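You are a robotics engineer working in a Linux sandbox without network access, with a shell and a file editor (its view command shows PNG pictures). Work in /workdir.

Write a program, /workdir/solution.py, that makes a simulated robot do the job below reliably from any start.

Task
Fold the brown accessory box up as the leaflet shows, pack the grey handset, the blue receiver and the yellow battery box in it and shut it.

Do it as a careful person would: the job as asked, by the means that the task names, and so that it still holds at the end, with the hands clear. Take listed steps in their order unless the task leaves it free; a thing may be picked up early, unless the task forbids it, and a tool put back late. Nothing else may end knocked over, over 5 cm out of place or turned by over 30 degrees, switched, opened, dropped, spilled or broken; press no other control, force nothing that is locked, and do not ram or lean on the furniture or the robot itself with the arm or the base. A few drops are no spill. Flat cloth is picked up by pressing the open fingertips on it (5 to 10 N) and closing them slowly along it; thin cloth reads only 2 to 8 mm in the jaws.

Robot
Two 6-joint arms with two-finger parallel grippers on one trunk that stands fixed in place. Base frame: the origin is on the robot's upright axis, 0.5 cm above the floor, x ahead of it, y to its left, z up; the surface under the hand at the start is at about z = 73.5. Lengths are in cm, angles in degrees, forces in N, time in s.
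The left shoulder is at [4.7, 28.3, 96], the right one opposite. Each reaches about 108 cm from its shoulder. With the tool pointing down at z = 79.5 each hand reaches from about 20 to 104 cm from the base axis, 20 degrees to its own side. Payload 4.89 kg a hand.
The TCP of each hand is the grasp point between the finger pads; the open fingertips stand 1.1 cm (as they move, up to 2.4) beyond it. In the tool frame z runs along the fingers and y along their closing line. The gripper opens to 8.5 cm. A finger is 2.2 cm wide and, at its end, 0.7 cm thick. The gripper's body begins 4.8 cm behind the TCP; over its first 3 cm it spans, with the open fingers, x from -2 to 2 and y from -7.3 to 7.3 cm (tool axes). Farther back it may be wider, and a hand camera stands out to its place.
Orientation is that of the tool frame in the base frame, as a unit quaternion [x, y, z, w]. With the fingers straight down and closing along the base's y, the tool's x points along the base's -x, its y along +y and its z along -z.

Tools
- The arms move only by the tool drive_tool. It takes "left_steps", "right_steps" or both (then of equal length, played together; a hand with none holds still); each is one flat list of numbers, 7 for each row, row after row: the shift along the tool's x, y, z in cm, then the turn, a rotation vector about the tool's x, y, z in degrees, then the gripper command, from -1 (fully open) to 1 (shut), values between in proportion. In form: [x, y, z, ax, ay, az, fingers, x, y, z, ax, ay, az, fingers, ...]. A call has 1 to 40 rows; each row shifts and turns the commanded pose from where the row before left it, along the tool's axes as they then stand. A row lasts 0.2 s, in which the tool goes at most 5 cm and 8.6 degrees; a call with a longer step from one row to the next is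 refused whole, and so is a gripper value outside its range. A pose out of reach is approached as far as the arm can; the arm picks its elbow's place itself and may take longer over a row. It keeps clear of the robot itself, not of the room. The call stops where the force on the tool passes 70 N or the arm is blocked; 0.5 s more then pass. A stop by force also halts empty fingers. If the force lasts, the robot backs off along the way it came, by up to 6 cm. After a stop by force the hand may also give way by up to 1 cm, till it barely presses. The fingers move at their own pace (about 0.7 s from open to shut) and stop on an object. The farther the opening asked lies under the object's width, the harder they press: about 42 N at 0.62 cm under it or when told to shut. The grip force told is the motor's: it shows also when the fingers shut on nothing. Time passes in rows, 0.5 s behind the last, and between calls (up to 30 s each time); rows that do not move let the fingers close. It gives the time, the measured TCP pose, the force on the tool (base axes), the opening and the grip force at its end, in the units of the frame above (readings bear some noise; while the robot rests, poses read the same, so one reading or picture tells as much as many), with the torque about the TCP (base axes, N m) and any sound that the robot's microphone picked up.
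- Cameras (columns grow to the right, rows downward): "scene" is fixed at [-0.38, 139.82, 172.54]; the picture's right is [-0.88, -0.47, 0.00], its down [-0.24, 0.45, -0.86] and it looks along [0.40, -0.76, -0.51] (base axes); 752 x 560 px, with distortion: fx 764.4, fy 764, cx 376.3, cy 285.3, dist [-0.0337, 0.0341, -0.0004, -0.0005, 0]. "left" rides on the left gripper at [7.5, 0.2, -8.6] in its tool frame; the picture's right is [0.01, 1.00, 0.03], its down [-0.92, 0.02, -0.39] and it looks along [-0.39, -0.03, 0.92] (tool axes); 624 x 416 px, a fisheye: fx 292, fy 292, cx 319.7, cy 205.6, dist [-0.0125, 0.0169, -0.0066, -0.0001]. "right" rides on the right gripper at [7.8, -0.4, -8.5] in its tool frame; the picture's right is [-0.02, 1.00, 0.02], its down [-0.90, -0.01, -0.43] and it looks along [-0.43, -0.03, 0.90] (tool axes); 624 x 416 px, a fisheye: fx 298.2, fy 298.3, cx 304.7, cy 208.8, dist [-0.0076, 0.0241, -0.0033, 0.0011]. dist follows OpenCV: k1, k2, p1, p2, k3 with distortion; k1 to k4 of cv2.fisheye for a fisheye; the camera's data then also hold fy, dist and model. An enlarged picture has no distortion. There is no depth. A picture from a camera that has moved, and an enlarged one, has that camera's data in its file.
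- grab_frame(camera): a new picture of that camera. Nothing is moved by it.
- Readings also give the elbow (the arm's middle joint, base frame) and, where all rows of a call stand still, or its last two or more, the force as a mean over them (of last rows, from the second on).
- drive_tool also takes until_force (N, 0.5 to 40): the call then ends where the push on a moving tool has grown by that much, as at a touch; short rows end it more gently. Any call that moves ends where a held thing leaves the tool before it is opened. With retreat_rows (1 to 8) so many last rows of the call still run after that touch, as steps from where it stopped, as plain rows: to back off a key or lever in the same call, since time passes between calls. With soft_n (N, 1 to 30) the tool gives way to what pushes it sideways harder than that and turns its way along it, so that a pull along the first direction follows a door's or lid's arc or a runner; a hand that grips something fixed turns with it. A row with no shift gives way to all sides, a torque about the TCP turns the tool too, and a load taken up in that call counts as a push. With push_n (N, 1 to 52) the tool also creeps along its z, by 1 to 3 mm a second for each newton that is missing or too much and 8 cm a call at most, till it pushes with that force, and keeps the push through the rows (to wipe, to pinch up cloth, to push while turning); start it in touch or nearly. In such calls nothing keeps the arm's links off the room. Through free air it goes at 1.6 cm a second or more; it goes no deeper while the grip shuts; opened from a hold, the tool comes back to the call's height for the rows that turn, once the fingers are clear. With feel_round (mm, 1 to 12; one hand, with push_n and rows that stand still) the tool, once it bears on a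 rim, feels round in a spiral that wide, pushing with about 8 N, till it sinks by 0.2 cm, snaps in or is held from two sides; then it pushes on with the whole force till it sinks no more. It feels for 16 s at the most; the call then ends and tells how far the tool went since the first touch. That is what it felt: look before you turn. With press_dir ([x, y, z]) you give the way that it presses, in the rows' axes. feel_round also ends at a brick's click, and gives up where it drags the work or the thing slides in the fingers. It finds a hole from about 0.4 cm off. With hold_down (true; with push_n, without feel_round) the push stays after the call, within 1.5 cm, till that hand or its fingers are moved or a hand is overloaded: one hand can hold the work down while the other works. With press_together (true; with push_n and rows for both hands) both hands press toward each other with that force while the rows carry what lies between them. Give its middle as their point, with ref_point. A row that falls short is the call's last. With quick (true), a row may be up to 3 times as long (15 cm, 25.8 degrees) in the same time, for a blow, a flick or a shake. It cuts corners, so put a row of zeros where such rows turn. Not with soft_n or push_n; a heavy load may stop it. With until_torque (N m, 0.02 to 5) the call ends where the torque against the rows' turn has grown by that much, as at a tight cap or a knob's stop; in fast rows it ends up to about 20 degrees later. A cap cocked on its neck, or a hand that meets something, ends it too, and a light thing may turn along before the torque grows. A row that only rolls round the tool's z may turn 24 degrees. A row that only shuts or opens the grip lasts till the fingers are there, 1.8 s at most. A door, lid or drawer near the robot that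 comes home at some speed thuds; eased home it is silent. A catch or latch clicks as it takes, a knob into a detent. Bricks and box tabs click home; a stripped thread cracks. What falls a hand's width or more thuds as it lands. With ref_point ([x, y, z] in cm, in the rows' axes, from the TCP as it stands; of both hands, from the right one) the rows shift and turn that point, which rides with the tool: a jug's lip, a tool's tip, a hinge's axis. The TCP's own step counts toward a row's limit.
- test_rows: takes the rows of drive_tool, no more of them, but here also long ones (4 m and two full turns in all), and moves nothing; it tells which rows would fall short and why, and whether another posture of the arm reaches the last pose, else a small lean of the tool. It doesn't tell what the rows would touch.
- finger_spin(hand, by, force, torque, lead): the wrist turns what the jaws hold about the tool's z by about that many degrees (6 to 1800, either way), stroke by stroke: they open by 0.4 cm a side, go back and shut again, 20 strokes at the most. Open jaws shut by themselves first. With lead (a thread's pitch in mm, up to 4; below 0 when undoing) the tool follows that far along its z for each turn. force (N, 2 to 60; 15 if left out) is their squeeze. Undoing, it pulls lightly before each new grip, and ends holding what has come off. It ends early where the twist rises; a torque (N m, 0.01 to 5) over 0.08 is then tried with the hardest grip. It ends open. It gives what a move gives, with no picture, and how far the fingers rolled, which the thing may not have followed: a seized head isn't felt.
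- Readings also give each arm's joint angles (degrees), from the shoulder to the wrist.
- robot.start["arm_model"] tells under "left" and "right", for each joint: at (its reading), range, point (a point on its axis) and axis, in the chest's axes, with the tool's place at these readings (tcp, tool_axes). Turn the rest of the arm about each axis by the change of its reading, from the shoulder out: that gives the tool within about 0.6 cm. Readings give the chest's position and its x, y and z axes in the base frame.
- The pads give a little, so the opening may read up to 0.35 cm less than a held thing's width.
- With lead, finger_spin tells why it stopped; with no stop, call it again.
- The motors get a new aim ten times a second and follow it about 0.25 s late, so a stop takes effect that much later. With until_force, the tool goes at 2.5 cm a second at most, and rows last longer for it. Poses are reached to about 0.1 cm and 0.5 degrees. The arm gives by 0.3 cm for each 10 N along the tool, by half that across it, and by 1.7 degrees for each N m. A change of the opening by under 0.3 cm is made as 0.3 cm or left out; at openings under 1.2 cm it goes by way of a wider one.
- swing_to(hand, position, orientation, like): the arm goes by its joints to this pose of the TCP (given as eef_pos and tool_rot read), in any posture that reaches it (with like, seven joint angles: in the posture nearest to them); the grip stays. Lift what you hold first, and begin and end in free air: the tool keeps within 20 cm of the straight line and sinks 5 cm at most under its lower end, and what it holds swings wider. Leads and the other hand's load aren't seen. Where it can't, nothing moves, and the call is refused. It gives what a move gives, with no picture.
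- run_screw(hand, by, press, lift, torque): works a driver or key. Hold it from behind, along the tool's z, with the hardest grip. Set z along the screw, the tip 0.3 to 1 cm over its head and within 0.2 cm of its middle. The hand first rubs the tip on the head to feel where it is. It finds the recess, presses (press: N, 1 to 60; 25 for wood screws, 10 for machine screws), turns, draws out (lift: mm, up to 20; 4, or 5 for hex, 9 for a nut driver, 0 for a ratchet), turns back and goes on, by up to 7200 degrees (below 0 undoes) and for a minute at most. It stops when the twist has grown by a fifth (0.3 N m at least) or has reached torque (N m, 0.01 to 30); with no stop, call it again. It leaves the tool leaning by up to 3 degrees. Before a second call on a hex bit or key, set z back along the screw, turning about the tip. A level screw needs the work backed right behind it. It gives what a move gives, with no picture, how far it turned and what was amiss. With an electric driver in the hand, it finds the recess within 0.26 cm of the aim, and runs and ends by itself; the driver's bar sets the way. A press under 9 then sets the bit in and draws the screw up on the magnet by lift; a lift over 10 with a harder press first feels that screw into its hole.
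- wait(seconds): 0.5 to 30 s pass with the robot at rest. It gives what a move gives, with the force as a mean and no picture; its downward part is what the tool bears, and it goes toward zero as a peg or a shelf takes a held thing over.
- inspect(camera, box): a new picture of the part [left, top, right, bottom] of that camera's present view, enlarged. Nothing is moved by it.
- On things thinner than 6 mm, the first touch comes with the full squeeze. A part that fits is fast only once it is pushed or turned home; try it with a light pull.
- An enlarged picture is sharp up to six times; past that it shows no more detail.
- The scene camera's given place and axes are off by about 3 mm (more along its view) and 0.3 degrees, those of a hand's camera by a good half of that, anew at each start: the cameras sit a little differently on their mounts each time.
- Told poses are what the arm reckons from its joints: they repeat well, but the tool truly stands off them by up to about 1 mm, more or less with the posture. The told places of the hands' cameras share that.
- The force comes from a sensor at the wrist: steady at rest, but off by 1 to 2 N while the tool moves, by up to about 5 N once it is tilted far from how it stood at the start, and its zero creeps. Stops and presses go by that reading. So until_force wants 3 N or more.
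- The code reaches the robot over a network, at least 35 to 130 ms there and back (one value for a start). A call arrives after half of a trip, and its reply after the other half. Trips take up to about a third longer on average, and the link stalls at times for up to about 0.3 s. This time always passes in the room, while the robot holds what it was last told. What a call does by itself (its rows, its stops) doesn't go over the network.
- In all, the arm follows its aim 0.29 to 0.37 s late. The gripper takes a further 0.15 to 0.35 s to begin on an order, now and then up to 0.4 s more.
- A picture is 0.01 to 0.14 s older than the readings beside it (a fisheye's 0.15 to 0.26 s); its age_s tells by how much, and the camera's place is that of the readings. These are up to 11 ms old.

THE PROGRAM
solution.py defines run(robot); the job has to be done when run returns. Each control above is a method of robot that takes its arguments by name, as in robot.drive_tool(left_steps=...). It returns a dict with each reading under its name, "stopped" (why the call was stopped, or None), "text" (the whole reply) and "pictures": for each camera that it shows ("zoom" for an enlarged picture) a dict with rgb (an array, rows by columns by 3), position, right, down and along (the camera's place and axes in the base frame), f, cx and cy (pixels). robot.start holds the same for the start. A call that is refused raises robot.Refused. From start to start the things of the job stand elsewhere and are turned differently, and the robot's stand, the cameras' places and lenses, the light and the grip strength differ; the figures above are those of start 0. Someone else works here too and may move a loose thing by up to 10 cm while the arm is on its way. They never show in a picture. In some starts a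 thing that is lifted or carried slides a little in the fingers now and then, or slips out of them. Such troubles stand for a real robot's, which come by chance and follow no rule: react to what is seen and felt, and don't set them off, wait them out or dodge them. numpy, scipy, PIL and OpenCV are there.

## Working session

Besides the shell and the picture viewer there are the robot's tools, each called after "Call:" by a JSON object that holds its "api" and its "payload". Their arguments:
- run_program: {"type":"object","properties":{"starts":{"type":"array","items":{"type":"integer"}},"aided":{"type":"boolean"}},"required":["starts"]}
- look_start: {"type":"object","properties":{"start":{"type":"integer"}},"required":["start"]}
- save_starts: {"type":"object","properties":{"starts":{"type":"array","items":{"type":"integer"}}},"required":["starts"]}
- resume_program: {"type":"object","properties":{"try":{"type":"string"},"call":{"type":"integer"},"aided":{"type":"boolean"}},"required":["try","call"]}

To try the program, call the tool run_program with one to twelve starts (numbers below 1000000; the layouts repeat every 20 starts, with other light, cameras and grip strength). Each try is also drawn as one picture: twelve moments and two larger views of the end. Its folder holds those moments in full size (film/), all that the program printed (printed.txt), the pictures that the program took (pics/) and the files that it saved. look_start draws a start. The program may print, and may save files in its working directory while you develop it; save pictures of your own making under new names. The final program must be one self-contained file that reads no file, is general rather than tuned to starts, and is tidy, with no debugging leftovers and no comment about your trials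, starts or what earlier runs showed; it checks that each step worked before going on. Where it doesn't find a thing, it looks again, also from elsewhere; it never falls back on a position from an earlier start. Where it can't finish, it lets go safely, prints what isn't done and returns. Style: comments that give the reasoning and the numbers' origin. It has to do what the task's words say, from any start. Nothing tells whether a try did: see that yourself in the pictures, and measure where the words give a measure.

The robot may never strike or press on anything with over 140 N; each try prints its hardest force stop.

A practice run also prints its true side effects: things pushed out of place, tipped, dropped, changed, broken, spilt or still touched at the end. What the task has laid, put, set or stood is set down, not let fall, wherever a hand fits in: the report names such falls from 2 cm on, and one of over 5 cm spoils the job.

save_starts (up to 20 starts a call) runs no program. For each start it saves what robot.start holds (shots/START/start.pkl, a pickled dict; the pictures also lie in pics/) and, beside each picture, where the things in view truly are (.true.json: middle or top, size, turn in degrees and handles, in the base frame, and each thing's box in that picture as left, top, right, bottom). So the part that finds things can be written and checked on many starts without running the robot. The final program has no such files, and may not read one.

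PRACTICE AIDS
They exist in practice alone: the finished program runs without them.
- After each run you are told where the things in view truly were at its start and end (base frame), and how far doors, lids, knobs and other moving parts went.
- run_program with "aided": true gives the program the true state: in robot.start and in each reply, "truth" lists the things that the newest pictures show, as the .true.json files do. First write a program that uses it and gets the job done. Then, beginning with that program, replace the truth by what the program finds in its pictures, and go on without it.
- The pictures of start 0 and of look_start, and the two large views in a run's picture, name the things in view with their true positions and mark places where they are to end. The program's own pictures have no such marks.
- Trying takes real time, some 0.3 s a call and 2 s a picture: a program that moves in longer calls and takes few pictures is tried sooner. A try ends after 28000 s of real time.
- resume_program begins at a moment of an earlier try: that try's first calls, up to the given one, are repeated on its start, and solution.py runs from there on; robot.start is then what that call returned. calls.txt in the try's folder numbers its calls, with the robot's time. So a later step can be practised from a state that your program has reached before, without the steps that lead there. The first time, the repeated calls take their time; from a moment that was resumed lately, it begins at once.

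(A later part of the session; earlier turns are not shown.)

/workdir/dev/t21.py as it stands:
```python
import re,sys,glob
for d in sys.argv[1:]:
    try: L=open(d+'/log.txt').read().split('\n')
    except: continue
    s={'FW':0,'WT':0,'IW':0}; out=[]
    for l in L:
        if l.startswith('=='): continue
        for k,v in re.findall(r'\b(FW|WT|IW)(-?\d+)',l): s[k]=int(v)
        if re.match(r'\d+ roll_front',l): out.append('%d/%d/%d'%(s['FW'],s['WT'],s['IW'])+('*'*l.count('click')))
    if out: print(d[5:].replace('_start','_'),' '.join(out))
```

Call:
{"api": "run_program", "payload": {"starts": [67,75,76,77,78,79,80,81,82,83], "aided": true}}

```text
start 67: the program ran to its end; ended at 521 s after 317 calls; force stops 0; side effects: none; picture: runs/058_start67/film.png
truly, at the start (base frame, cm): brown accessory box middle [62.6, -20.8, 74.7], turned 14.0 degrees; grey handset middle [57.7, -43.0, 75.5], turned -86.0 degrees; brown accessory box inside top [62.5, -20.7, 74.9], turned 14.0 degrees; blue receiver middle [87.2, -25.8, 75.8], turned -148.0 degrees; yellow battery box middle [64.5, 13.3, 75.4], turned 109.0 degrees; brown accessory box lid flap middle [55.3, 7.4, 74.7], turned to 0.0 degrees (shut 90.0, open 0.0); brown accessory box lid middle [57.6, -1.5, 74.7], turned to 0.0 degrees (shut 90.0, open 0.0); brown accessory box right lid wing middle [67.0, 1.2, 74.7], turned to 0.0 degrees (shut 90.0, open 0.0); brown accessory box left lid wing middle [48.1, -3.7, 74.7], turned to 0.0 degrees (shut 90.0, open 0.0); brown accessory box left front ear middle [54.8, -33.6, 74.7], turned to -0.0 degrees (shut 90.0, open 0.0); brown accessory box back wall middle [60.0, -10.9, 74.7], turned to -0.0 degrees (shut 90.0, open 0.0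); brown accessory box left side middle [52.2, -23.5, 74.7], turned to 0.0 degrees (shut 90.0, open 0.0); brown accessory box right back ear middle [70.4, -8.3, 74.7], turned to 0.0 degrees (shut 90.0, open 0.0); brown accessory box left back ear middle [49.7, -13.7, 74.7], turned to 0.0 degrees (shut 90.0, open 0.0); brown accessory box wall top middle [65.7, -33.0, 74.7], turned to 0.0 degrees (shut 90.0, open 0.0); brown accessory box inner wall middle [66.3, -35.3, 74.7], turned to 0.0 degrees (shut 90.0, open 0.0)
truly, at the end (base frame, cm): brown accessory box middle [62.5, -4.5, 74.7], turned 0.0 degrees; brown accessory box wall top middle [62.6, -12.4, 78.8], turned to 92.7 degrees (shut 90.0, open 0.0); brown accessory box front wall middle [62.6, -12.7, 76.8], turned to 89.3 degrees (shut 90.0, open 0.0); brown accessory box lid flap middle [62.5, -11.5, 77.8], turned to 87.6 degrees (shut 90.0, open 0.0); brown accessory box inner wall middle [62.5, -12.0, 76.8], turned to 86.3 degrees (shut 90.0, open 0.0); brown accessory box left lid wing middle [54.3, -4.2, 77.6], turned to 89.8 degrees (shut 90.0, open 0.0); brown accessory box left side middle [53.9, -4.6, 76.8], turned to 89.7 degrees (shut 90.0, open 0.0); brown accessory box lid middle [62.5, -3.8, 79.1], turned to 91.1 degrees (shut 90.0, open 0.0); brown accessory box back wall middle [62.5, 3.8, 76.8], turned to 86.7 degrees (shut 90.0, open 0.0); brown accessory box right side middle [71.2, -4.5, 76.8], turned to 89.6 degrees (shut 90.0, open 0.0)
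truly, parts that move: brown accessory box lid flap turns from 90 (shut) to 0 (open) degrees: 0 at the start, 0 to 105.1 on the way, 87.6 at the end; brown accessory box lid turns from 90 (shut) to 0 (open) degrees: 0 at the start, -0.7 to 91.1 on the way, 91.1 at the end; brown accessory box right lid wing turns from 90 (shut) to 0 (open) degrees: 0 at the start, 0 to 159.2 on the way, 92.4 at the end; brown accessory box left lid wing turns from 90 (shut) to 0 (open) degrees: 0 at the start, 0 to 156.4 on the way, 89.8 at the end; brown accessory box left front ear turns from 90 (shut) to 0 (open) degrees: -0 at the start, -63.3 to 149.1 on the way, 89.5 at the end; brown accessory box back wall turns from 90 (shut) to 0 (open) degrees: -0 at the start, -0.7 to 90.6 on the way, 86.7 at the end; brown accessory box left side turns from 90 (shut) to 0 (open) degrees: 0 at the start, 0 to 156 on the way, 89.7 at the end; brown accessory box right back ear turns from 90 (shut) to 0 (open) degrees: 0 at the start, -69.5 to 150.4 on the way, 89.3 at the end
The box is folded, packed and shut.

start 75: the program ran to its end; ended at 498 s after 308 calls; force stops 0; side effects: none; picture: runs/058_start75/film.png
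truly, at the start (base frame, cm): brown accessory box middle [64.4, -8.4, 74.2], turned 4.0 degrees; grey handset middle [55.3, -39.9, 75.0], turned 17.0 degrees; brown accessory box inside top [64.4, -8.3, 74.3], turned 4.0 degrees; blue receiver middle [69.9, -45.7, 75.3], turned 2.0 degrees; yellow battery box middle [64.0, 39.9, 74.8], turned 138.0 degrees; brown accessory box left lid wing middle [53.3, 11.1, 74.2], turned to 0.0 degrees (shut 90.0, open 0.0); brown accessory box lid middle [63.1, 11.5, 74.2], turned to 0.0 degrees (shut 90.0, open 0.0); brown accessory box left back ear middle [53.1, 1.0, 74.2], turned to 0.0 degrees (shut 90.0, open 0.0); brown accessory box back wall middle [63.7, 1.8, 74.2], turned to -0.0 degrees (shut 90.0, open 0.0); brown accessory box lid flap middle [62.5, 20.7, 74.2], turned to 0.0 degrees (shut 90.0, open 0.0); brown accessory box right lid wing middle [72.8, 12.4, 74.2], turned to 0.0 degrees (shut 90.0, open 0.0); brown accessory box left side middle [53.7, -9.1, 74.2], turned to 0.0 degrees (shut 90.0, open 0.0); brown accessory box right back ear middle [74.4, 2.4, 74.2], turned to 0.0 degrees (shut 90.0, open 0.0); brown accessory box left front ear middle [54.4, -19.5, 74.2], turned to -0.0 degrees (shut 90.0, open 0.0); brown accessory box inner wall middle [65.4, -23.4, 74.2], turned to 0.0 degrees (shut 90.0, open 0.0); brown accessory box right side middle [75.1, -7.7, 74.2], turned to 0.0 degrees (shut 90.0, open 0.0)
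truly, at the end (base frame, cm): brown accessory box middle [62.7, -4.2, 74.2], turned 1.0 degrees; brown accessory box inside top [62.7, -4.0, 74.3], turned 1.0 degrees; brown accessory box wall top middle [62.7, -12.1, 78.3], turned to 92.2 degrees (shut 90.0, open 0.0); brown accessory box front wall middle [62.8, -12.4, 76.2], turned to 89.3 degrees (shut 90.0, open 0.0); brown accessory box lid flap middle [62.7, -11.2, 76.8], turned to 86.5 degrees (shut 90.0, open 0.0); brown accessory box left side middle [54.0, -4.3, 76.2], turned to 89.6 degrees (shut 90.0, open 0.0); brown accessory box left lid wing middle [54.5, -3.9, 76.8], turned to 89.9 degrees (shut 90.0, open 0.0); brown accessory box lid middle [62.7, -3.5, 78.3], turned to 92.8 degrees (shut 90.0, open 0.0); brown accessory box back wall middle [62.6, 4.1, 76.2], turned to 86.8 degrees (shut 90.0, open 0.0); brown accessory box right side middle [71.3, -4.1, 76.2], turned to 89.4 degrees (shut 90.0, open 0.0)
truly, parts that move: brown accessory box left lid wing turns from 90 (shut) to 0 (open) degrees: 0 at the start, 0 to 157.8 on the way, 89.9 at the end; brown accessory box lid turns from 90 (shut) to 0 (open) degrees: 0 at the start, -0.1 to 92.8 on the way, 92.8 at the end; brown accessory box left back ear turns from 90 (shut) to 0 (open) degrees: 0 at the start, -66.2 to 151.7 on the way, 89.3 at the end; brown accessory box back wall turns from 90 (shut) to 0 (open) degrees: -0 at the start, -0.6 to 90.6 on the way, 86.8 at the end; brown accessory box lid flap turns from 90 (shut) to 0 (open) degrees: 0 at the start, 0 to 111.5 on the way, 86.5 at the end; brown accessory box right lid wing turns from 90 (shut) to 0 (open) degrees: 0 at the start, 0 to 158.5 on the way, 92 at the end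; brown accessory box left side turns from 90 (shut) to 0 (open) degrees: 0 at the start, 0 to 156.9 on the way, 89.6 at the end; brown accessory box right back ear turns from 90 (shut) to 0 (open) degrees: 0 at the start, -70.4 to 150.2 on the way, 89.3 at the end
The box is folded, packed and shut.

start 76: the program ran to its end; ended at 539 s after 324 calls; force stops 0; side effects: none; picture: runs/058_start76/film.png
truly, at the start (base frame, cm): brown accessory box middle [66.9, 4.5, 73.3], turned 5.0 degrees; grey handset middle [59.3, -33.3, 74.1], turned 22.0 degrees; brown accessory box inside top [66.9, 4.7, 73.5], turned 5.0 degrees; blue receiver middle [89.7, -11.3, 74.4], turned 12.0 degrees; yellow battery box middle [68.8, 53.7, 74.0], turned -19.0 degrees; brown accessory box inner wall middle [68.1, -10.4, 73.3], turned to 0.0 degrees (shut 90.0, open 0.0); brown accessory box wall top middle [67.9, -8.0, 73.3], turned to 0.0 degrees (shut 90.0, open 0.0); brown accessory box lid flap middle [64.4, 33.6, 73.3], turned to 0.0 degrees (shut 90.0, open 0.0); brown accessory box left front ear middle [57.1, -6.7, 73.3], turned to -0.0 degrees (shut 90.0, open 0.0); brown accessory box front wall middle [67.7, -5.7, 73.3], turned to -0.0 degrees (shut 90.0, open 0.0); brown accessory box lid middle [65.2, 24.4, 73.3], turned to 0.0 degrees (shut 90.0, open 0.0); brown accessory box right lid wing middle [74.9, 25.5, 73.3], turned to 0.0 degrees (shut 90.0, open 0.0); brown accessory box left lid wing middle [55.5, 23.8, 73.3], turned to 0.0 degrees (shut 90.0, open 0.0); brown accessory box right front ear middle [78.4, -4.9, 73.3], turned to -0.0 degrees (shut 90.0, open 0.0); brown accessory box left side middle [56.2, 3.6, 73.3],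 turned to 0.0 degrees (shut 90.0, open 0.0); brown accessory box back wall middle [66.0, 14.7, 73.3], turned to -0.0 degrees (shut 90.0, open 0.0)
truly, at the end (base frame, cm): brown accessory box middle [62.6, -0.9, 73.3], turned -1.0 degrees; brown accessory box inside top [62.6, -0.7, 73.5], turned -1.0 degrees; brown accessory box wall top middle [62.5, -8.7, 77.4], turned to 92.7 degrees (shut 90.0, open 0.0); brown accessory box front wall middle [62.5, -9.1, 75.4], turned to 89.3 degrees (shut 90.0, open 0.0); brown accessory box lid flap middle [62.5, -7.9, 76.2], turned to 87.1 degrees (shut 90.0, open 0.0); brown accessory box back wall middle [62.7, 7.4, 75.4], turned to 86.8 degrees (shut 90.0, open 0.0); brown accessory box left side middle [53.9, -0.8, 75.4], turned to 89.7 degrees (shut 90.0, open 0.0); brown accessory box left lid wing middle [54.4, -0.4, 76.0], turned to 90.0 degrees (shut 90.0, open 0.0); brown accessory box lid middle [62.6, -0.2, 77.6], turned to 91.9 degrees (shut 90.0, open 0.0); brown accessory box right side middle [71.2, -1.0, 75.4], turned to 90.3 degrees (shut 90.0, open 0.0)
truly, parts that move: brown accessory box inner wall turns from 90 (shut) to 0 (open) degrees: 0 at the start, 0 to 125 on the way, 86.3 at the end; brown accessory box wall top turns from 90 (shut) to 0 (open) degrees: 0 at the start, 0 to 94.7 on the way, 92.7 at the end; brown accessory box lid flap turns from 90 (shut) to 0 (open) degrees: 0 at the start, 0 to 108.9 on the way, 87.1 at the end; brown accessory box left front ear turns from 90 (shut) to 0 (open) degrees: -0 at the start, -55 to 150 on the way, 89.5 at the end; brown accessory box front wall turns from 90 (shut) to 0 (open) degrees: -0 at the start, -0.1 to 90.8 on the way, 89.3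 at the end; brown accessory box lid turns from 90 (shut) to 0 (open) degrees: 0 at the start, -0.1 to 91.9 on the way, 91.9 at the end; brown accessory box right lid wing turns from 90 (shut) to 0 (open) degrees: 0 at the start, 0 to 159.4 on the way, 92.6 at the end; brown accessory box left lid wing turns from 90 (shut) to 0 (open) degrees: 0 at the start, 0 to 160.1 on the way, 90 at the end
The box is folded, packed and shut.

start 77: the program ran to its end; ended at 562 s after 353 calls; force stops 0; side effects: none; picture: runs/058_start77/film.png
truly, at the start (base frame, cm): brown accessory box middle [77.7, 8.0, 75.1], turned -3.0 degrees; grey handset middle [76.3, -22.1, 75.9], turned 171.0 degrees; brown accessory box inside top [77.7, 8.2, 75.3], turned -3.0 degrees; blue receiver middle [66.9, -17.8, 76.2], turned 151.0 degrees; yellow battery box middle [61.6, 22.0, 75.8], turned -131.0 degrees; brown accessory box inner wall middle [76.8, -6.9, 75.1], turned to 0.0 degrees (shut 90.0, open 0.0); brown accessory box wall top middle [76.9, -4.6, 75.1], turned to 0.0 degrees (shut 90.0, open 0.0); brown accessory box left front ear middle [66.4, -1.7, 75.1], turned to -0.0 degrees (shut 90.0, open 0.0); brown accessory box front wall middle [77.1, -2.2, 75.1], turned to -0.0 degrees (shut 90.0, open 0.0); brown accessory box left back ear middle [67.6, 18.8, 75.1], turned to 0.0 degrees (shut 90.0, open 0.0); brown accessory box left lid wing middle [69.2, 28.8, 75.1], turned to 0.0 degrees (shut 90.0, open 0.0); brown accessory box right front ear middle [87.7, -3.0, 75.1], turned to -0.0 degrees (shut 90.0, open 0.0); brown accessory box left side middle [67.0, 8.7, 75.1], turned to 0.0 degrees (shut 90.0, open 0.0); brown accessory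 box back wall middle [78.3, 18.2, 75.1], turned to -0.0 degrees (shut 90.0, open 0.0); brown accessory box lid middle [78.9, 27.9, 75.1], turned to 0.0 degrees (shut 90.0, open 0.0)
truly, at the end (base frame, cm): blue receiver middle [66.3, -7.4, 76.5], turned 88.0 degrees; brown accessory box wall top middle [68.0, -12.8, 79.2], turned to 92.5 degrees (shut 90.0, open 0.0); brown accessory box front wall middle [68.0, -13.1, 77.2], turned to 89.3 degrees (shut 90.0, open 0.0); brown accessory box lid flap middle [68.1, -12.0, 78.0], turned to 87.2 degrees (shut 90.0, open 0.0); brown accessory box left side middle [59.7, -4.7, 77.2], turned to 89.6 degrees (shut 90.0, open 0.0); brown accessory box left lid wing middle [60.1, -4.3, 77.9], turned to 89.7 degrees (shut 90.0, open 0.0); brown accessory box lid middle [68.3, -4.2, 79.4], turned to 91.6 degrees (shut 90.0, open 0.0); brown accessory box left back ear middle [62.3, 3.1, 77.2], turned to 89.3 degrees (shut 90.0, open 0.0); brown accessory box back wall middle [68.6, 3.3, 77.2], turned to 86.7 degrees (shut 90.0, open 0.0); brown accessory box right side middle [77.0, -5.2, 77.2], turned to 89.5 degrees (shut 90.0, open 0.0)
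truly, parts that move: brown accessory box inner wall turns from 90 (shut) to 0 (open) degrees: 0 at the start, 0 to 126.4 on the way, 86.5 at the end; brown accessory box wall top turns from 90 (shut) to 0 (open) degrees: 0 at the start, 0 to 94.4 on the way, 92.5 at the end; brown accessory box left front ear turns from 90 (shut) to 0 (open) degrees: -0 at the start, -70.6 to 148.8 on the way, 89.5 at the end; brown accessory box front wall turns from 90 (shut) to 0 (open) degrees: -0 at the start, -0.1 to 90.7 on the way, 89.3 at the end; brown accessory box left back ear turns from 90 (shut) to 0 (open) degrees: 0 at the start, -70.5 to 149.5 on the way, 89.3 at the end; brown accessory box left lid wing turns from 90 (shut) to 0 (open) degrees: 0 at the start, 0 to 157.1 on the way, 89.7 at the end; brown accessory box right front ear turns from 90 (shut) to 0 (open) degrees: -0 at the start, -64.5 to 149.5 on the way, 89.5 at the end; brown accessory box left side turns from 90 (shut) to 0 (open) degrees: 0 at the start, 0 to 158.1 on the way, 89.6 at the end
The box is folded, packed and shut.

start 78: the program ran to its end; ended at 518 s after 316 calls; force stops 0; side effects: none; picture: runs/058_start78/film.png
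truly, at the start (base frame, cm): brown accessory box middle [66.8, -7.1, 74.0], turned 158.0 degrees; grey handset middle [85.9, -49.4, 74.8], turned 169.0 degrees; brown accessory box inside top [66.8, -7.3, 74.2], turned 158.0 degrees; blue receiver middle [59.6, -44.1, 75.1], turned 10.0 degrees; yellow battery box middle [71.6, 21.7, 74.7], turned -23.0 degrees; brown accessory box lid flap middle [56.0, -34.2, 74.0], turned to 0.0 degrees (shut 90.0, open 0.0); brown accessory box right lid wing middle [50.3, -22.3, 74.0], turned to 0.0 degrees (shut 90.0, open 0.0); brown accessory box lid middle [59.5, -25.7, 74.0], turned to 0.0 degrees (shut 90.0, open 0.0); brown accessory box left lid wing middle [68.4, -29.5, 74.0], turned to 0.0 degrees (shut 90.0, open 0.0); brown accessory box right front ear middle [60.8, 6.5, 74.0], turned to -0.0 degrees (shut 90.0, open 0.0); brown accessory box right side middle [56.9, -3.2, 74.0], turned to 0.0 degrees (shut 90.0, open 0.0); brown accessory box back wall middle [63.1, -16.6, 74.0], turned to -0.0 degrees (shut 90.0, open 0.0); brown accessory box right back ear middle [53.2, -12.6, 74.0], turned to 0.0 degrees (shut 90.0, open 0.0); brown accessory box front wall middle [70.6, 2.4, 74.0], turned to -0.0 degrees (shut 90.0, open 0.0); brown accessory box wall top middle [71.5, 4.6, 74.0], turned to 0.0 degrees (shut 90.0, open 0.0); brown accessory box inner wall middle [72.4, 6.8, 74.0], turned to 0.0 degrees (shut 90.0, open 0.0)
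truly, at the end (base frame, cm): brown accessory box middle [64.4, -0.9, 74.0], turned -180.0 degrees; brown accessory box back wall middle [64.5, -9.1, 76.1], turned to 86.6 degrees (shut 90.0, open 0.0); brown accessory box wall top middle [64.4, 7.0, 78.1], turned to 92.0 degrees (shut 90.0, open 0.0); brown accessory box front wall middle [64.4, 7.3, 76.1], turned to 89.3 degrees (shut 90.0, open 0.0); brown accessory box lid flap middle [64.4, 6.2, 77.3], turned to 87.9 degrees (shut 90.0, open 0.0); brown accessory box inner wall middle [64.4, 6.6, 76.1], turned to 87.0 degrees (shut 90.0, open 0.0); brown accessory box right lid wing middle [56.2, -1.3, 77.0], turned to 89.4 degrees (shut 90.0, open 0.0); brown accessory box lid middle [64.4, -1.6, 78.5], turned to 90.5 degrees (shut 90.0, open 0.0); brown accessory box right side middle [55.8, -0.9, 76.1], turned to 89.6 degrees (shut 90.0, open 0.0); brown accessory box left lid wing middle [72.7, -1.2, 77.0], turned to 89.5 degrees (shut 90.0, open 0.0); brown accessory box left side middle [73.1, -0.8, 76.1], turned to 89.6 degrees (shut 90.0, open 0.0)
truly, parts that move: brown accessory box lid flap turns from 90 (shut) to 0 (open) degrees: 0 at the start, 0 to 109.4 on the way, 87.9 at the end; brown accessory box right lid wing turns from 90 (shut) to 0 (open) degrees: 0 at the start, 0 to 154.6 on the way, 89.4 at the end; brown accessory box lid turns from 90 (shut) to 0 (open) degrees: 0 at the start, -0.1 to 90.5 on the way, 90.5 at the end; brown accessory box left lid wing turns from 90 (shut) to 0 (open) degrees: 0 at the start, 0 to 155.1 on the way, 89.5 at the end; brown accessory box right front ear turns from 90 (shut) to 0 (open) degrees: -0 at the start, -68.4 to 150.7 on the way, 89.5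 at the end; brown accessory box right side turns from 90 (shut) to 0 (open) degrees: 0 at the start, 0 to 157.5 on the way, 89.6 at the end; brown accessory box back wall turns from 90 (shut) to 0 (open) degrees: -0 at the start, -0.2 to 90.6 on the way, 86.6 at the end; brown accessory box right back ear turns from 90 (shut) to 0 (open) degrees: 0 at the start, -68.4 to 150 on the way, 89.3 at the end
The box is folded, packed and shut.

start 79: the program ran to its end; ended at 492 s after 304 calls; force stops 0; side effects: none; picture: runs/058_start79/film.png
truly, at the start (base frame, cm): brown accessory box middle [74.8, -6.9, 74.1], turned -12.0 degrees; grey handset middle [78.3, -37.4, 74.9], turned -93.0 degrees; brown accessory box inside top [74.8, -6.7, 74.3], turned -12.0 degrees; blue receiver middle [70.1, -51.6, 75.2], turned -82.0 degrees; yellow battery box middle [91.0, 36.7, 74.8], turned -33.0 degrees; brown accessory box left lid wing middle [69.4, 14.9, 74.1], turned to 0.0 degrees (shut 90.0, open 0.0); brown accessory box left back ear middle [66.4, 5.3, 74.1], turned to 0.0 degrees (shut 90.0, open 0.0); brown accessory box lid middle [78.9, 12.6, 74.1], turned to 0.0 degrees (shut 90.0, open 0.0); brown accessory box lid flap middle [80.8, 21.7, 74.1], turned to 0.0 degrees (shut 90.0, open 0.0); brown accessory box back wall middle [76.9, 3.2, 74.1], turned to -0.0 degrees (shut 90.0, open 0.0); brown accessory box left side middle [64.3, -4.7, 74.1], turned to 0.0 degrees (shut 90.0, open 0.0); brown accessory box left front ear middle [62.2, -14.8, 74.1], turned to -0.0 degrees (shut 90.0, open 0.0); brown accessory box right lid wing middle [88.5, 10.9, 74.1], turned to 0.0 degrees (shut 90.0, open 0.0); brown accessory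 box inner wall middle [71.7, -21.5, 74.1], turned to 0.0 degrees (shut 90.0, open 0.0); brown accessory box wall top middle [72.2, -19.2, 74.1], turned to 0.0 degrees (shut 90.0, open 0.0); brown accessory box front wall middle [72.7, -16.9, 74.1], turned to -0.0 degrees (shut 90.0, open 0.0)
truly, at the end (base frame, cm): blue receiver middle [69.4, -8.9, 75.5], turned -91.0 degrees; brown accessory box wall top middle [71.1, -14.4, 78.2], turned to 92.2 degrees (shut 90.0, open 0.0); brown accessory box front wall middle [71.1, -14.7, 76.2], turned to 89.3 degrees (shut 90.0, open 0.0); brown accessory box lid flap middle [71.1, -13.5, 77.3], turned to 87.8 degrees (shut 90.0, open 0.0); brown accessory box left side middle [62.7, -6.3, 76.2], turned to 89.6 degrees (shut 90.0, open 0.0); brown accessory box left lid wing middle [63.2, -5.9, 77.0], turned to 89.9 degrees (shut 90.0, open 0.0); brown accessory box lid middle [71.4, -5.8, 78.6], turned to 90.8 degrees (shut 90.0, open 0.0); brown accessory box back wall middle [71.6, 1.8, 76.2], turned to 86.7 degrees (shut 90.0, open 0.0); brown accessory box right side middle [80.0, -6.8, 76.2], turned to 89.3 degrees (shut 90.0, open 0.0)
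truly, parts that move: brown accessory box left lid wing turns from 90 (shut) to 0 (open) degrees: 0 at the start, 0 to 156 on the way, 89.9 at the end; brown accessory box left back ear turns from 90 (shut) to 0 (open) degrees: 0 at the start, -58.8 to 150.2 on the way, 89.3 at the end; brown accessory box lid turns from 90 (shut) to 0 (open) degrees: 0 at the start, -0.1 to 90.8 on the way, 90.8 at the end; brown accessory box lid flap turns from 90 (shut) to 0 (open) degrees: 0 at the start, 0 to 108.7 on the way, 87.8 at the end; brown accessory box back wall turns from 90 (shut) to 0 (open) degrees: -0 at the start, -0.3 to 90.6 on the way, 86.7 at the end; brown accessory box left side turns from 90 (shut) to 0 (open) degrees: 0 at the start, 0 to 154.7 on the way, 89.6 at the end; brown accessory box left front ear turns from 90 (shut) to 0 (open) degrees: -0 at the start, -58.9 to 150.1 on the way, 89.5 at the end; brown accessory box right lid wing turns from 90 (shut) to 0 (open) degrees: 0 at the start, 0 to 157.1 on the way, 91.5 at the end
The box is folded, packed and shut.

start 80: the program ran to its end; ended at 475 s after 299 calls; force stops 0; side effects: none; picture: runs/058_start80/film.png
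truly, at the start (base frame, cm): brown accessory box middle [72.9, -0.5, 74.9], turned -6.0 degrees; grey handset middle [77.3, -34.2, 75.7], turned 153.0 degrees; brown accessory box inside top [72.9, -0.4, 75.1], turned -6.0 degrees; blue receiver middle [63.0, -35.9, 76.0], turned -40.0 degrees; yellow battery box middle [67.3, 46.1, 75.6], turned -159.0 degrees; brown accessory box left lid wing middle [65.3, 20.6, 74.9], turned to 0.0 degrees (shut 90.0, open 0.0); brown accessory box inner wall middle [71.3, -15.4, 74.9], turned to 0.0 degrees (shut 90.0, open 0.0); brown accessory box left back ear middle [63.3, 10.7, 74.9], turned to 0.0 degrees (shut 90.0, open 0.0); brown accessory box lid middle [75.0, 19.3, 74.9], turned to 0.0 degrees (shut 90.0, open 0.0); brown accessory box wall top middle [71.6, -13.1, 74.9], turned to 0.0 degrees (shut 90.0, open 0.0); brown accessory box lid flap middle [76.0, 28.5, 74.9], turned to 0.0 degrees (shut 90.0, open 0.0); brown accessory box front wall middle [71.8, -10.7, 74.9], turned to -0.0 degrees (shut 90.0, open 0.0); brown accessory box back wall middle [74.0, 9.6, 74.9], turned to -0.0 degrees (shut 90.0, open 0.0); brown accessory box left front ear middle [61.2, -9.7, 74.9], turned to -0.0 degrees (shut 90.0, open 0.0); brown accessory box right front ear middle [82.4, -12.0, 74.9], turned to -0.0 degrees (shut 90.0, open 0.0); brown accessory box left side middle [62.2, 0.6, 74.9], turned to 0.0 degrees (shut 90.0, open 0.0)
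truly, at the end (base frame, cm): brown accessory box middle [62.5, -4.5, 74.9], turned 0.0 degrees; brown accessory box wall top middle [62.5, -12.4, 79.0], turned to 92.6 degrees (shut 90.0, open 0.0); brown accessory box front wall middle [62.5, -12.7, 77.0], turned to 89.3 degrees (shut 90.0, open 0.0); brown accessory box lid flap middle [62.5, -11.6, 78.0], turned to 87.6 degrees (shut 90.0, open 0.0); brown accessory box left lid wing middle [54.3, -4.2, 77.8], turned to 89.9 degrees (shut 90.0, open 0.0); brown accessory box left side middle [53.9, -4.6, 77.0], turned to 89.7 degrees (shut 90.0, open 0.0); brown accessory box lid middle [62.5, -3.8, 79.3], turned to 91.1 degrees (shut 90.0, open 0.0); brown accessory box back wall middle [62.5, 3.7, 77.0], turned to 86.7 degrees (shut 90.0, open 0.0); brown accessory box right side middle [71.2, -4.5, 77.0], turned to 89.4 degrees (shut 90.0, open 0.0)
truly, parts that move: brown accessory box left lid wing turns from 90 (shut) to 0 (open) degrees: 0 at the start, 0 to 156.1 on the way, 89.9 at the end; brown accessory box inner wall turns from 90 (shut) to 0 (open) degrees: 0 at the start, 0 to 129.3 on the way, 86.4 at the end; brown accessory box left back ear turns from 90 (shut) to 0 (open) degrees: 0 at the start, -69.4 to 149.4 on the way, 89.3 at the end; brown accessory box lid turns from 90 (shut) to 0 (open) degrees: 0 at the start, -0.1 to 91.1 on the way, 91.1 at the end; brown accessory box wall top turns from 90 (shut) to 0 (open) degrees: 0 at the start, 0 to 94.6 on the way, 92.6 at the end; brown accessory box lid flap turns from 90 (shut) to 0 (open) degrees: 0 at the start, 0 to 106.8 on the way, 87.6 at the end; brown accessory box front wall turns from 90 (shut) to 0 (open) degrees: -0 at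 the start, -0.1 to 90.7 on the way, 89.3 at the end; brown accessory box back wall turns from 90 (shut) to 0 (open) degrees: -0 at the start, -0.4 to 90.6 on the way, 86.7 at the end
The box is folded, packed and shut.

start 81: the program ran to its end; ended at 502 s after 313 calls; force stops 0; side effects: none; picture: runs/058_start81/film.png
truly, at the start (base frame, cm): brown accessory box middle [65.7, -0.3, 73.7], turned -138.0 degrees; grey handset middle [83.3, -35.0, 74.5], turned -15.0 degrees; brown accessory box inside top [65.8, -0.4, 73.9], turned -138.0 degrees; blue receiver middle [58.9, -35.5, 74.8], turned -57.0 degrees; yellow battery box middle [93.1, 17.4, 74.4], turned -13.0 degrees; brown accessory box inner wall middle [55.7, 10.8, 73.7], turned to 0.0 degrees (shut 90.0, open 0.0); brown accessory box wall top middle [57.2, 9.1, 73.7], turned to 0.0 degrees (shut 90.0, open 0.0); brown accessory box front wall middle [58.8, 7.3, 73.7], turned to -0.0 degrees (shut 90.0, open 0.0); brown accessory box right front ear middle [50.8, 0.3, 73.7], turned to -0.0 degrees (shut 90.0, open 0.0); brown accessory box left front ear middle [66.7, 14.6, 73.7], turned to -0.0 degrees (shut 90.0, open 0.0); brown accessory box right back ear middle [64.5, -15.0, 73.7], turned to 0.0 degrees (shut 90.0, open 0.0); brown accessory box right side middle [57.7, -7.5, 73.7], turned to 0.0 degrees (shut 90.0, open 0.0); brown accessory box left side middle [73.6, 6.9, 73.7], turned to 0.0 degrees (shut 90.0, open 0.0); brown accessory box right lid wing middle [71.9, -21.8, 73.7], turned to 0.0 degrees (shut 90.0, open 0.0); brown accessory box back wall middle [72.5, -7.9, 73.7], turned to -0.0 degrees (shut 90.0, open 0.0); brown accessory box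 left back ear middle [80.4, -0.7, 73.7], turned to 0.0 degrees (shut 90.0, open 0.0)
truly, at the end (base frame, cm): brown accessory box wall top middle [66.7, 14.4, 77.8], turned to 92.5 degrees (shut 90.0, open 0.0); brown accessory box front wall middle [66.7, 14.8, 75.8], turned to 89.3 degrees (shut 90.0, open 0.0); brown accessory box lid flap middle [66.7, 13.6, 76.9], turned to 87.8 degrees (shut 90.0, open 0.0); brown accessory box inner wall middle [66.7, 14.1, 75.8], turned to 86.5 degrees (shut 90.0, open 0.0); brown accessory box right lid wing middle [58.4, 6.4, 76.6], turned to 89.7 degrees (shut 90.0, open 0.0); brown accessory box right side middle [57.9, 6.8, 75.8], turned to 89.6 degrees (shut 90.0, open 0.0); brown accessory box lid middle [66.6, 5.8, 78.1], turned to 90.8 degrees (shut 90.0, open 0.0); brown accessory box left side middle [75.2, 6.4, 75.8], turned to 89.5 degrees (shut 90.0, open 0.0); brown accessory box back wall middle [66.4, -1.7, 75.8], turned to 86.6 degrees (shut 90.0, open 0.0)
truly, parts that move: brown accessory box inner wall turns from 90 (shut) to 0 (open) degrees: 0 at the start, 0 to 124.1 on the way, 86.5 at the end; brown accessory box wall top turns from 90 (shut) to 0 (open) degrees: 0 at the start, 0 to 94.4 on the way, 92.5 at the end; brown accessory box front wall turns from 90 (shut) to 0 (open) degrees: -0 at the start, -0.1 to 91.1 on the way, 89.3 at the end; brown accessory box right front ear turns from 90 (shut) to 0 (open) degrees: -0 at the start, -41.8 to 151.4 on the way, 89.5 at the end; brown accessory box left front ear turns from 90 (shut) to 0 (open) degrees: -0 at the start, -69.6 to 145.6 on the way, 89.5 at the end; brown accessory box right back ear turns from 90 (shut) to 0 (open) degrees: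 0 at the start, -41.7 to 150.2 on the way, 89.3 at the end; brown accessory box right side turns from 90 (shut) to 0 (open) degrees: 0 at the start, 0 to 150 on the way, 89.6 at the end; brown accessory box left side turns from 90 (shut) to 0 (open) degrees: 0 at the start, 0 to 157.8 on the way, 89.5 at the end
The box is folded, packed and shut.

start 82: the program ran to its end; ended at 510 s after 317 calls; force stops 0; side effects: none; picture: runs/058_start82/film.png
truly, at the start (base frame, cm): brown accessory box middle [67.9, -1.8, 74.2], turned -1.0 degrees; grey handset middle [86.2, -33.2, 75.0], turned 24.0 degrees; brown accessory box inside top [67.9, -1.7, 74.4], turned -1.0 degrees; blue receiver middle [60.2, -25.2, 75.3], turned -13.0 degrees; yellow battery box middle [63.7, 38.2, 74.9], turned 167.0 degrees; brown accessory box inner wall middle [67.6, -16.8, 74.2], turned to 0.0 degrees (shut 90.0, open 0.0); brown accessory box wall top middle [67.7, -14.4, 74.2], turned to 0.0 degrees (shut 90.0, open 0.0); brown accessory box front wall middle [67.7, -12.1, 74.2], turned to -0.0 degrees (shut 90.0, open 0.0); brown accessory box left front ear middle [57.0, -12.0, 74.2], turned to -0.0 degrees (shut 90.0, open 0.0); brown accessory box left lid wing middle [58.6, 18.6, 74.2], turned to 0.0 degrees (shut 90.0, open 0.0); brown accessory box left back ear middle [57.4, 8.5, 74.2], turned to 0.0 degrees (shut 90.0, open 0.0); brown accessory box right front ear middle [78.4, -12.4, 74.2], turned to -0.0 degrees (shut 90.0, open 0.0); brown accessory box lid middle [68.3, 18.1, 74.2], turned to 0.0 degrees (shut 90.0, open 0.0); brown accessory box back wall middle [68.1, 8.4, 74.2], turned to -0.0 degrees (shut 90.0, open 0.0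); brown accessory box left side middle [57.2, -1.6, 74.2], turned to 0.0 degrees (shut 90.0, open 0.0); brown accessory box lid flap middle [68.5, 27.3, 74.2], turned to 0.0 degrees (shut 90.0, open 0.0)
truly, at the end (base frame, cm): brown accessory box middle [66.0, -4.2, 74.2], turned -1.0 degrees; blue receiver middle [64.0, -6.6, 75.6], turned -91.0 degrees; brown accessory box wall top middle [65.8, -12.0, 78.4], turned to 88.6 degrees (shut 90.0, open 0.0); brown accessory box front wall middle [65.8, -12.4, 76.3], turned to 89.2 degrees (shut 90.0, open 0.0); brown accessory box lid flap middle [65.8, -11.2, 77.3], turned to 87.6 degrees (shut 90.0, open 0.0); brown accessory box left lid wing middle [57.8, -3.6, 77.1], turned to 89.8 degrees (shut 90.0, open 0.0); brown accessory box left side middle [57.3, -4.0, 76.3], turned to 89.1 degrees (shut 90.0, open 0.0); brown accessory box lid middle [66.0, -3.4, 78.6], turned to 91.1 degrees (shut 90.0, open 0.0); brown accessory box back wall middle [66.2, 4.1, 76.3], turned to 86.7 degrees (shut 90.0, open 0.0); brown accessory box right side middle [74.7, -4.4, 76.3], turned to 89.3 degrees (shut 90.0, open 0.0)
truly, parts that move: brown accessory box inner wall turns from 90 (shut) to 0 (open) degrees: 0 at the start, 0 to 125.6 on the way, 90.4 at the end; brown accessory box wall top turns from 90 (shut) to 0 (open) degrees: 0 at the start, 0 to 90.6 on the way, 88.6 at the end; brown accessory box front wall turns from 90 (shut) to 0 (open) degrees: -0 at the start, -0.1 to 90.8 on the way, 89.2 at the end; brown accessory box left front ear turns from 90 (shut) to 0 (open) degrees: -0 at the start, -68.1 to 150 on the way, 89.5 at the end; brown accessory box left lid wing turns from 90 (shut) to 0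 (open) degrees: 0 at the start, 0 to 157.6 on the way, 89.8 at the end; brown accessory box left back ear turns from 90 (shut) to 0 (open) degrees: 0 at the start, -68.1 to 148.5 on the way, 89.2 at the end; brown accessory box right front ear turns from 90 (shut) to 0 (open) degrees: -0 at the start, -70.1 to 150.1 on the way, 89.5 at the end; brown accessory box lid turns from 90 (shut) to 0 (open) degrees: 0 at the start, -0.2 to 91.1 on the way, 91.1 at the end
The box is folded, packed and shut.

start 83: the program ran to its end; ended at 564 s after 340 calls; force stops 0; side effects: none; picture: runs/058_start83/film.png
truly, at the start (base frame, cm): brown accessory box middle [64.4, 6.5, 74.7], turned 32.0 degrees; grey handset middle [82.2, -5.7, 75.5], turned -64.0 degrees; brown accessory box inside top [64.3, 6.6, 74.9], turned 32.0 degrees; blue receiver middle [69.8, -26.4, 75.8], turned 116.0 degrees; yellow battery box middle [71.0, 48.9, 75.4], turned -80.0 degrees; brown accessory box left front ear middle [61.0, -8.0, 74.7], turned to 0.0 degrees (shut 90.0, open 0.0); brown accessory box left side middle [55.4, 0.7, 74.7], turned to 0.0 degrees (shut 90.0, open 0.0); brown accessory box right lid wing middle [61.8, 28.8, 74.7], turned to 0.0 degrees (shut 90.0, open 0.0); brown accessory box lid flap middle [48.7, 31.1, 74.7], turned to 0.0 degrees (shut 90.0, open 0.0); brown accessory box inner wall middle [72.4, -6.1, 74.7], turned to 0.0 degrees (shut 90.0, open 0.0); brown accessory box lid middle [53.7, 23.3, 74.7], turned to -0.0 degrees (shut 90.0, open 0.0); brown accessory box wall top middle [71.2, -4.2, 74.7], turned to -0.0 degrees (shut 90.0, open 0.0); brown accessory box front wall middle [69.9, -2.1, 74.7], turned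 to -0.0 degrees (shut 90.0, open 0.0); brown accessory box right back ear middle [68.0, 20.8, 74.7], turned to 0.0 degrees (shut 90.0, open 0.0); brown accessory box back wall middle [58.9, 15.1, 74.7], turned to -0.0 degrees (shut 90.0, open 0.0); brown accessory box left back ear middle [49.9, 9.3, 74.7], turned to 0.0 degrees (shut 90.0, open 0.0)
truly, at the end (base frame, cm): brown accessory box inside top [64.5, 1.5, 74.9], turned 1.0 degrees; brown accessory box back wall middle [64.3, 9.6, 76.8], turned to 86.8 degrees (shut 90.0, open 0.0); brown accessory box wall top middle [64.6, -6.5, 78.8], turned to 92.7 degrees (shut 90.0, open 0.0); brown accessory box front wall middle [64.7, -6.9, 76.8], turned to 89.3 degrees (shut 90.0, open 0.0); brown accessory box inner wall middle [64.6, -6.1, 76.8], turned to 86.3 degrees (shut 90.0, open 0.0); brown accessory box lid flap middle [64.6, -5.7, 77.3], turned to 86.5 degrees (shut 90.0, open 0.0); brown accessory box left lid wing middle [56.3, 1.6, 77.3], turned to 90.1 degrees (shut 90.0, open 0.0); brown accessory box lid middle [64.5, 2.0, 78.9], turned to 92.7 degrees (shut 90.0, open 0.0); brown accessory box left side middle [55.8, 1.1, 76.8], turned to 89.7 degrees (shut 90.0, open 0.0); brown accessory box right side middle [73.1, 1.5, 76.8], turned to 89.4 degrees (shut 90.0, open 0.0)
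truly, parts that move: brown accessory box left front ear turns from 90 (shut) to 0 (open) degrees: 0 at the start, -69.3 to 151.3 on the way, 89.5 at the end; brown accessory box left side turns from 90 (shut) to 0 (open) degrees: 0 at the start, 0 to 157.8 on the way, 89.7 at the end; brown accessory box right lid wing turns from 90 (shut) to 0 (open) degrees: 0 at the start, 0 to 158.6 on the way, 92.3 at the end; brown accessory box lid flap turns from 90 (shut) to 0 (open) degrees: 0 at the start, 0 to 109 on the way, 86.5 at the end; brown accessory box inner wall turns from 90 (shut) to 0 (open) degrees: 0 at the start, 0 to 127.1 on the way, 86.3 at the end; brown accessory box lid turns from 90 (shut) to 0 (open) degrees: -0 at the start, -0.8 to 92.7 on the way, 92.7 at the end; brown accessory box wall top turns from 90 (shut) to 0 (open) degrees: -0 at the start, -0 to 94.6 on the way, 92.7 at the end; brown accessory box front wall turns from 90 (shut) to 0 (open) degrees: -0 at the start, -0.1 to 90.7 on the way, 89.3 at the end
The box is folded, packed and shut.
```

```bash
cd /workdir && python3 dev/t21.py runs/058* | sed -E 's/( [0-9]+\/[0-9]+\/[0-9]+)\1+/\1/g'; grep -E "AGAIN|TROUBLE|END" runs/058*/log.txt | cut -c1-220
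```

```text
058_67 0/3/32 1/4/32 2/4/33 3/5/34 6/5/34 85/7/35 40/4/32 73/7/40 82/7/40 90/8/44 91/14/60 91/19/78 90/18/107 90/19/122 90/26/125 91/48/124 91/53/123 91/60/119 90/63/117 90/82/99** 90/89/91 90/95/86 89/95/86 89/93/86
058_75 0/2/34 1/2/34 2/3/34 3/3/36 6/3/36 85/5/36 40/3/34 74/5/43 82/5/42 90/7/47 91/12/62 91/17/82 90/15/108 90/14/128 91/25/128 91/49/125 91/60/120 91/60/119 90/75/105 90/83/98** 90/92/89 90/94/87 89/92/87
058_76 0/1/35 1/1/35 2/2/36 4/2/37 7/3/37 89/4/37 42/2/35 75/5/43 83/4/43 91/6/47 91/11/64 91/15/82 90/14/110 90/16/122 90/26/123 91/48/125 91/60/119 91/61/119 90/81/100** 90/87/94 90/95/86 89/93/86
058_77 0/1/34 1/2/34 2/2/35 3/3/36 6/3/36 85/5/37 40/3/34 73/5/44 82/5/43 90/6/47 91/11/63 91/16/82 91/15/110 90/16/126 90/25/126 91/51/125 91/60/119 91/61/118 90/81/99** 90/85/96 90/94/87 90/94/86 89/93/87
058_78 0/1/34 2/2/35 2/2/37 4/2/37 87/5/40 41/2/35 77/5/43 85/4/43 91/7/49 91/12/65 91/16/83 90/15/109 90/13/128 91/29/126 91/44/125 91/60/120 91/60/119 90/75/105 90/81/99** 90/91/90 90/94/87 89/92/87
058_79 0/2/33 1/2/33 2/3/34 3/4/35 6/4/36 85/6/37 40/3/33 72/6/43 81/6/43 89/7/46 91/12/62 91/17/80 91/16/108 90/19/120 90/29/124 91/46/125 91/60/119 91/61/119 90/69/111 90/81/99** 90/90/91 90/94/87 89/92/87
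058_80 0/2/33 2/3/34 2/3/35 4/3/36 7/3/36 88/5/36 42/3/34 75/6/43 83/6/43 91/7/46 91/13/62 91/17/80 88/15/109 90/13/129 91/26/129 91/46/126 91/60/120 91/60/119 90/74/107 90/82/99** 90/91/90 90/95/86 89/93/86
058_81 0/1/33 2/2/34 2/3/35 4/3/36 7/3/36 88/5/36 41/3/34 76/5/41 84/5/41 91/7/46 91/12/63 91/17/80 91/16/106 89/18/112 89/25/115 91/44/124 91/60/119 90/67/113 90/82/99** 90/90/91 90/94/86 89/93/86
058_82 0/2/31 0/3/31 2/3/31 3/4/32 4/4/34 7/4/34 86/6/34 41/4/31 75/6/38 83/6/38 91/8/43 91/14/60 91/19/77 90/18/107 90/16/126 91/29/126 91/49/125 91/59/120 91/60/119 91/62/118 90/82/98** 90/90/91 90/91/90 89/89/90
058_83 0/3/32 2/3/32 3/4/33 4/4/34 7/4/34 89/5/34 42/4/32 76/6/38 85/6/38 91/8/44 91/14/61 91/18/79 91/17/106 90/16/127 91/24/127 91/44/124 91/60/119 90/64/116 90/83/98** 90/91/90 90/95/86 89/93/86
runs/058_start67/log.txt:== 317 521s END at [62.5 -4.5] 0.0 err [ 0.03 -0.06  0.04] 0.3 LS90 RS90 LF90 RF90 LB89 RB89 FW89 WT93 IW86 BW87 LID91 LW90 RW92 FL88
runs/058_start75/log.txt:== 308 498s END at [62.7 -4.2] 1.0 err [-0.13 -0.05 -0.04] -0.4 LS90 RS89 LF90 RF90 LB89 RB89 FW89 WT92 IW87 BW87 LID93 LW90 RW92 FL86
runs/058_start76/log.txt:  AGAIN ['near wing']
runs/058_start76/log.txt:== 324 539s END at [62.6 -0.9] -1.0 err [-0.05  0.15  0.08] 0.3 LS90 RS90 LF90 RF90 LB89 RB89 FW89 WT93 IW86 BW87 LID92 LW90 RW93 FL87
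runs/058_start77/log.txt:== 353 562s END at [68.3 -4.9] -2.0 err [0.01 0.07 0.1 ] 0.1 LS90 RS90 LF90 RF90 LB89 RB89 FW89 WT92 IW86 BW87 LID92 LW90 RW91 FL87
runs/058_start78/log.txt:== 316 518s END at [64.4 -0.9] -180.0 err [ 0.   -0.07  0.11] 0.3 LS90 RS90 LF90 RF90 LB89 RB89 FW89 WT92 IW87 BW87 LID90 LW90 RW89 FL88
runs/058_start79/log.txt:== 304 492s END at [71.3 -6.5] -2.0 err [0.04 0.1  0.05] 0.2 LS90 RS89 LF90 RF90 LB89 RB89 FW89 WT92 IW87 BW87 LID91 LW90 RW92 FL88
runs/058_start80/log.txt:== 299 475s END at [62.5 -4.5] 0.0 err [-0.    0.17  0.13] 0.1 LS90 RS89 LF90 RF90 LB89 RB89 FW89 WT93 IW86 BW87 LID91 LW90 RW90 FL88
runs/058_start81/log.txt:== 313 502s END at [66.6  6.6] 179.0 err [-0.12 -0.06  0.04] -0.2 LS90 RS90 LF90 RF90 LB89 RB89 FW89 WT92 IW86 BW87 LID91 LW92 RW90 FL88
runs/058_start82/log.txt:== 317 510s END at [66.  -4.2] -1.0 err [0.   0.18 0.12] -0.2 LS89 RS89 LF90 RF90 LB89 RB89 FW89 WT89 IW90 BW87 LID91 LW90 RW90 FL88
runs/058_start83/log.txt:== 340 564s END at [64.5  1.3] 1.0 err [-0.09  0.08  0.07] 0.2 LS90 RS89 LF90 RF90 LB89 RB89 FW89 WT93 IW86 BW87 LID93 LW90 RW92 FL86
```

```bash
cd /workdir; grep -B32 -A22 "AGAIN" runs/058_start76/log.txt | cut -c1-170; for d in runs/058*; do echo $d $(grep -E "^[0-9]+ peel" $d/log.txt | grep -oE "\b(LS|RS|IW|LW|RW|FL)[0-9]+" | tr '\n' ' '); done
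```

```text
== 138 217s located at [63.1  0.1] 0.0 err [0.02 0.05 0.08] -0.3 LS90 RS90 LF90 RF90 LB87 RB85 FW89 WT93 IW86
-- done the front wall
139 hover 220s lF[-0.6 -0.2 0.3] w8.52 rF[0.5 -0.8 1.8] w0.0 
140 wait 221s lF[-0.3 -0.4 0.3] w8.52 rF[1.0 -0.2 1.4] w0.0 
  confirm [ 0.03 -0.07  0.  ] -0.0 1.0
143 travel 223s lF[0.2 0.0 0.9] w8.52 rF[0.4 -0.8 1.9] w0.0 
144 press 225s rF[-1.1 3.3 40.2] w0.0 
145 press 226s lF[-1.1 0.0 3.3] w8.56 
146 peel 228s lF[11.5 -1.6 1.3] w8.56 
147 peel 229s lF[18.9 -2.1 3.8] w8.56 
148 peel 231s lF[9.1 -2.5 10.3] w8.56 RW71
149 crease 233s lF[-0.6 -0.2 0.9] w8.52 RW33
150 crease 235s lF[5.6 -0.5 8.0] w8.56 RW157
151 wait 241s lF[5.1 -0.4 7.1] w8.56 rF[-3.1 3.6 40.3] w0.0 RW159
152 crease 242s lF[-0.7 -0.2 -0.2] w8.52 RW93
153 hover 245s lF[-0.2 0.0 -0.1] w8.52 
154 travel 247s lF[-0.3 0.1 0.9] w8.52 
155 press 249s lF[0.8 -0.1 3.1] w8.52 
156 peel 250s lF[-4.0 0.1 5.3] w8.56 
157 peel 251s lF[-2.5 -0.6 3.6] w8.52 
158 peel 252s lF[-2.4 -1.0 3.1] w8.52 
159 peel 253s lF[-1.2 -0.8 0.6] w8.52 
160 peel 254s lF[-1.7 -0.3 2.3] w8.52 
161 peel 256s lF[-0.8 -0.6 0.2] w8.52 
162 crease 258s lF[0.1 0.1 0.6] w8.52 
163 crease 260s lF[-7.0 0.7 4.3] w8.52 
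164 wait 266s lF[-7.1 0.6 3.4] w8.52 rF[2.6 3.1 39.7] w0.0 
165 crease 267s lF[0.0 -0.8 0.0] w8.52 
166 hover 271s lF[-0.8 0.3 0.4] w8.52 rF[-0.6 0.3 -0.1] w8.48 box[63.0, -0.1, 73.3] y0 t0
167 wait 273s lF[-0.8 0.2 0.5] w8.52 rF[-0.4 0.1 0.3] w8.48 
  box match 0.89 1 0.99 [90, 90] [95, 0]
== 169 273s located at [63.  -0.1] 0.0 err [0.03 0.08 0.08] -0.2 LS90 RS90 LF90 RF90 LB87 RB85 FW89 WT93 IW86 RW93
  AGAIN ['near wing']
170 hover 276s lF[0.0 -0.6 -0.5] w8.52 rF[0.7 -0.1 1.8] w0.0 BW0
171 wait 277s lF[0.3 -0.7 -0.6] w8.52 rF[0.7 -0.4 1.9] w0.0 
  confirm [-0.03 -0.09  0.  ] 0.01 0.99
174 travel 279s lF[-0.2 -0.4 0.5] w8.52 rF[0.1 -0.2 2.3] w0.0 
175 press 281s rF[-1.0 2.5 39.9] w0.0 
176 press 282s lF[0.0 1.3 2.7] w8.52 
177 peel 283s lF[-13.0 -1.8 2.4] w8.56 
178 peel 284s lF[-17.9 0.4 3.7] w8.56 
179 peel 287s lF[-11.1 0.5 13.1] w8.56 LW69
180 crease 289s lF[-0.3 -0.2 0.2] w8.52 LW32
181 crease 292s lF[-9.7 0.4 9.9] w8.6 LW159
182 wait 297s lF[-9.3 0.2 9.1] w8.6 rF[6.9 4.5 39.2] w0.0 LW160
183 crease 299s lF[-0.7 -0.2 0.0] w8.52 LW94
184 hover 302s lF[-1.0 -0.4 0.4] w8.52 rF[0.2 0.5 0.1] w8.52 box[62.9, -0.3, 73.3] y0 t0
185 wait 303s lF[-0.8 -0.4 0.3] w8.52 rF[0.5 0.4 -0.2] w8.52 
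  box match 0.96 0 1.0 [90, 90] [95, 95]
== 187 303s located at [62.9 -0.3] 0.0 err [0.01 0.08 0.08] -0.3 LS90 RS90 LF90 RF90 LB87 RB85 FW89 WT93 IW86 LW94 RW93
-- done the lid's wings
188 hover 307s lF[-0.3 -0.5 0.1] w8.52 rF[0.0 -0.7 1.2] w0.0 BW0
189 wait 308s lF[-0.5 -0.2 0.3] w8.52 rF[0.4 -0.1 1.7] w0.0 
  confirm [ 0.16 -0.    0.  ] 0.25 0.97
192 travel 310s lF[-0.8 -0.7 0.6] w8.52 rF[0.0 0.4 2.2] w0.0 
runs/058_start67 LS70 RS73 IW69 RW76 LW70 FL72
runs/058_start75 LS71 RS73 IW73 RW76 LW1 LW69 FL71
runs/058_start76 LS71 RS1 RS73 IW75 RW71 LW69 FL72
runs/058_start77 LS71 RS73 IW74 RW77 LW70 FL72
runs/058_start78 RS70 LS73 IW74 LW77 RW70 FL76
runs/058_start79 LS70 RS73 IW72 RW72 LW68 FL71
runs/058_start80 LS70 RS73 IW73 RW75 LW68 FL70
runs/058_start81 RS71 LS72 IW73 LW74 RW68 FL71
runs/058_start82 LS68 RS71 IW67 RW1 RW0 RW74 LW68 FL72
runs/058_start83 LS70 RS72 IW69 RW72 LW68 FL73
```

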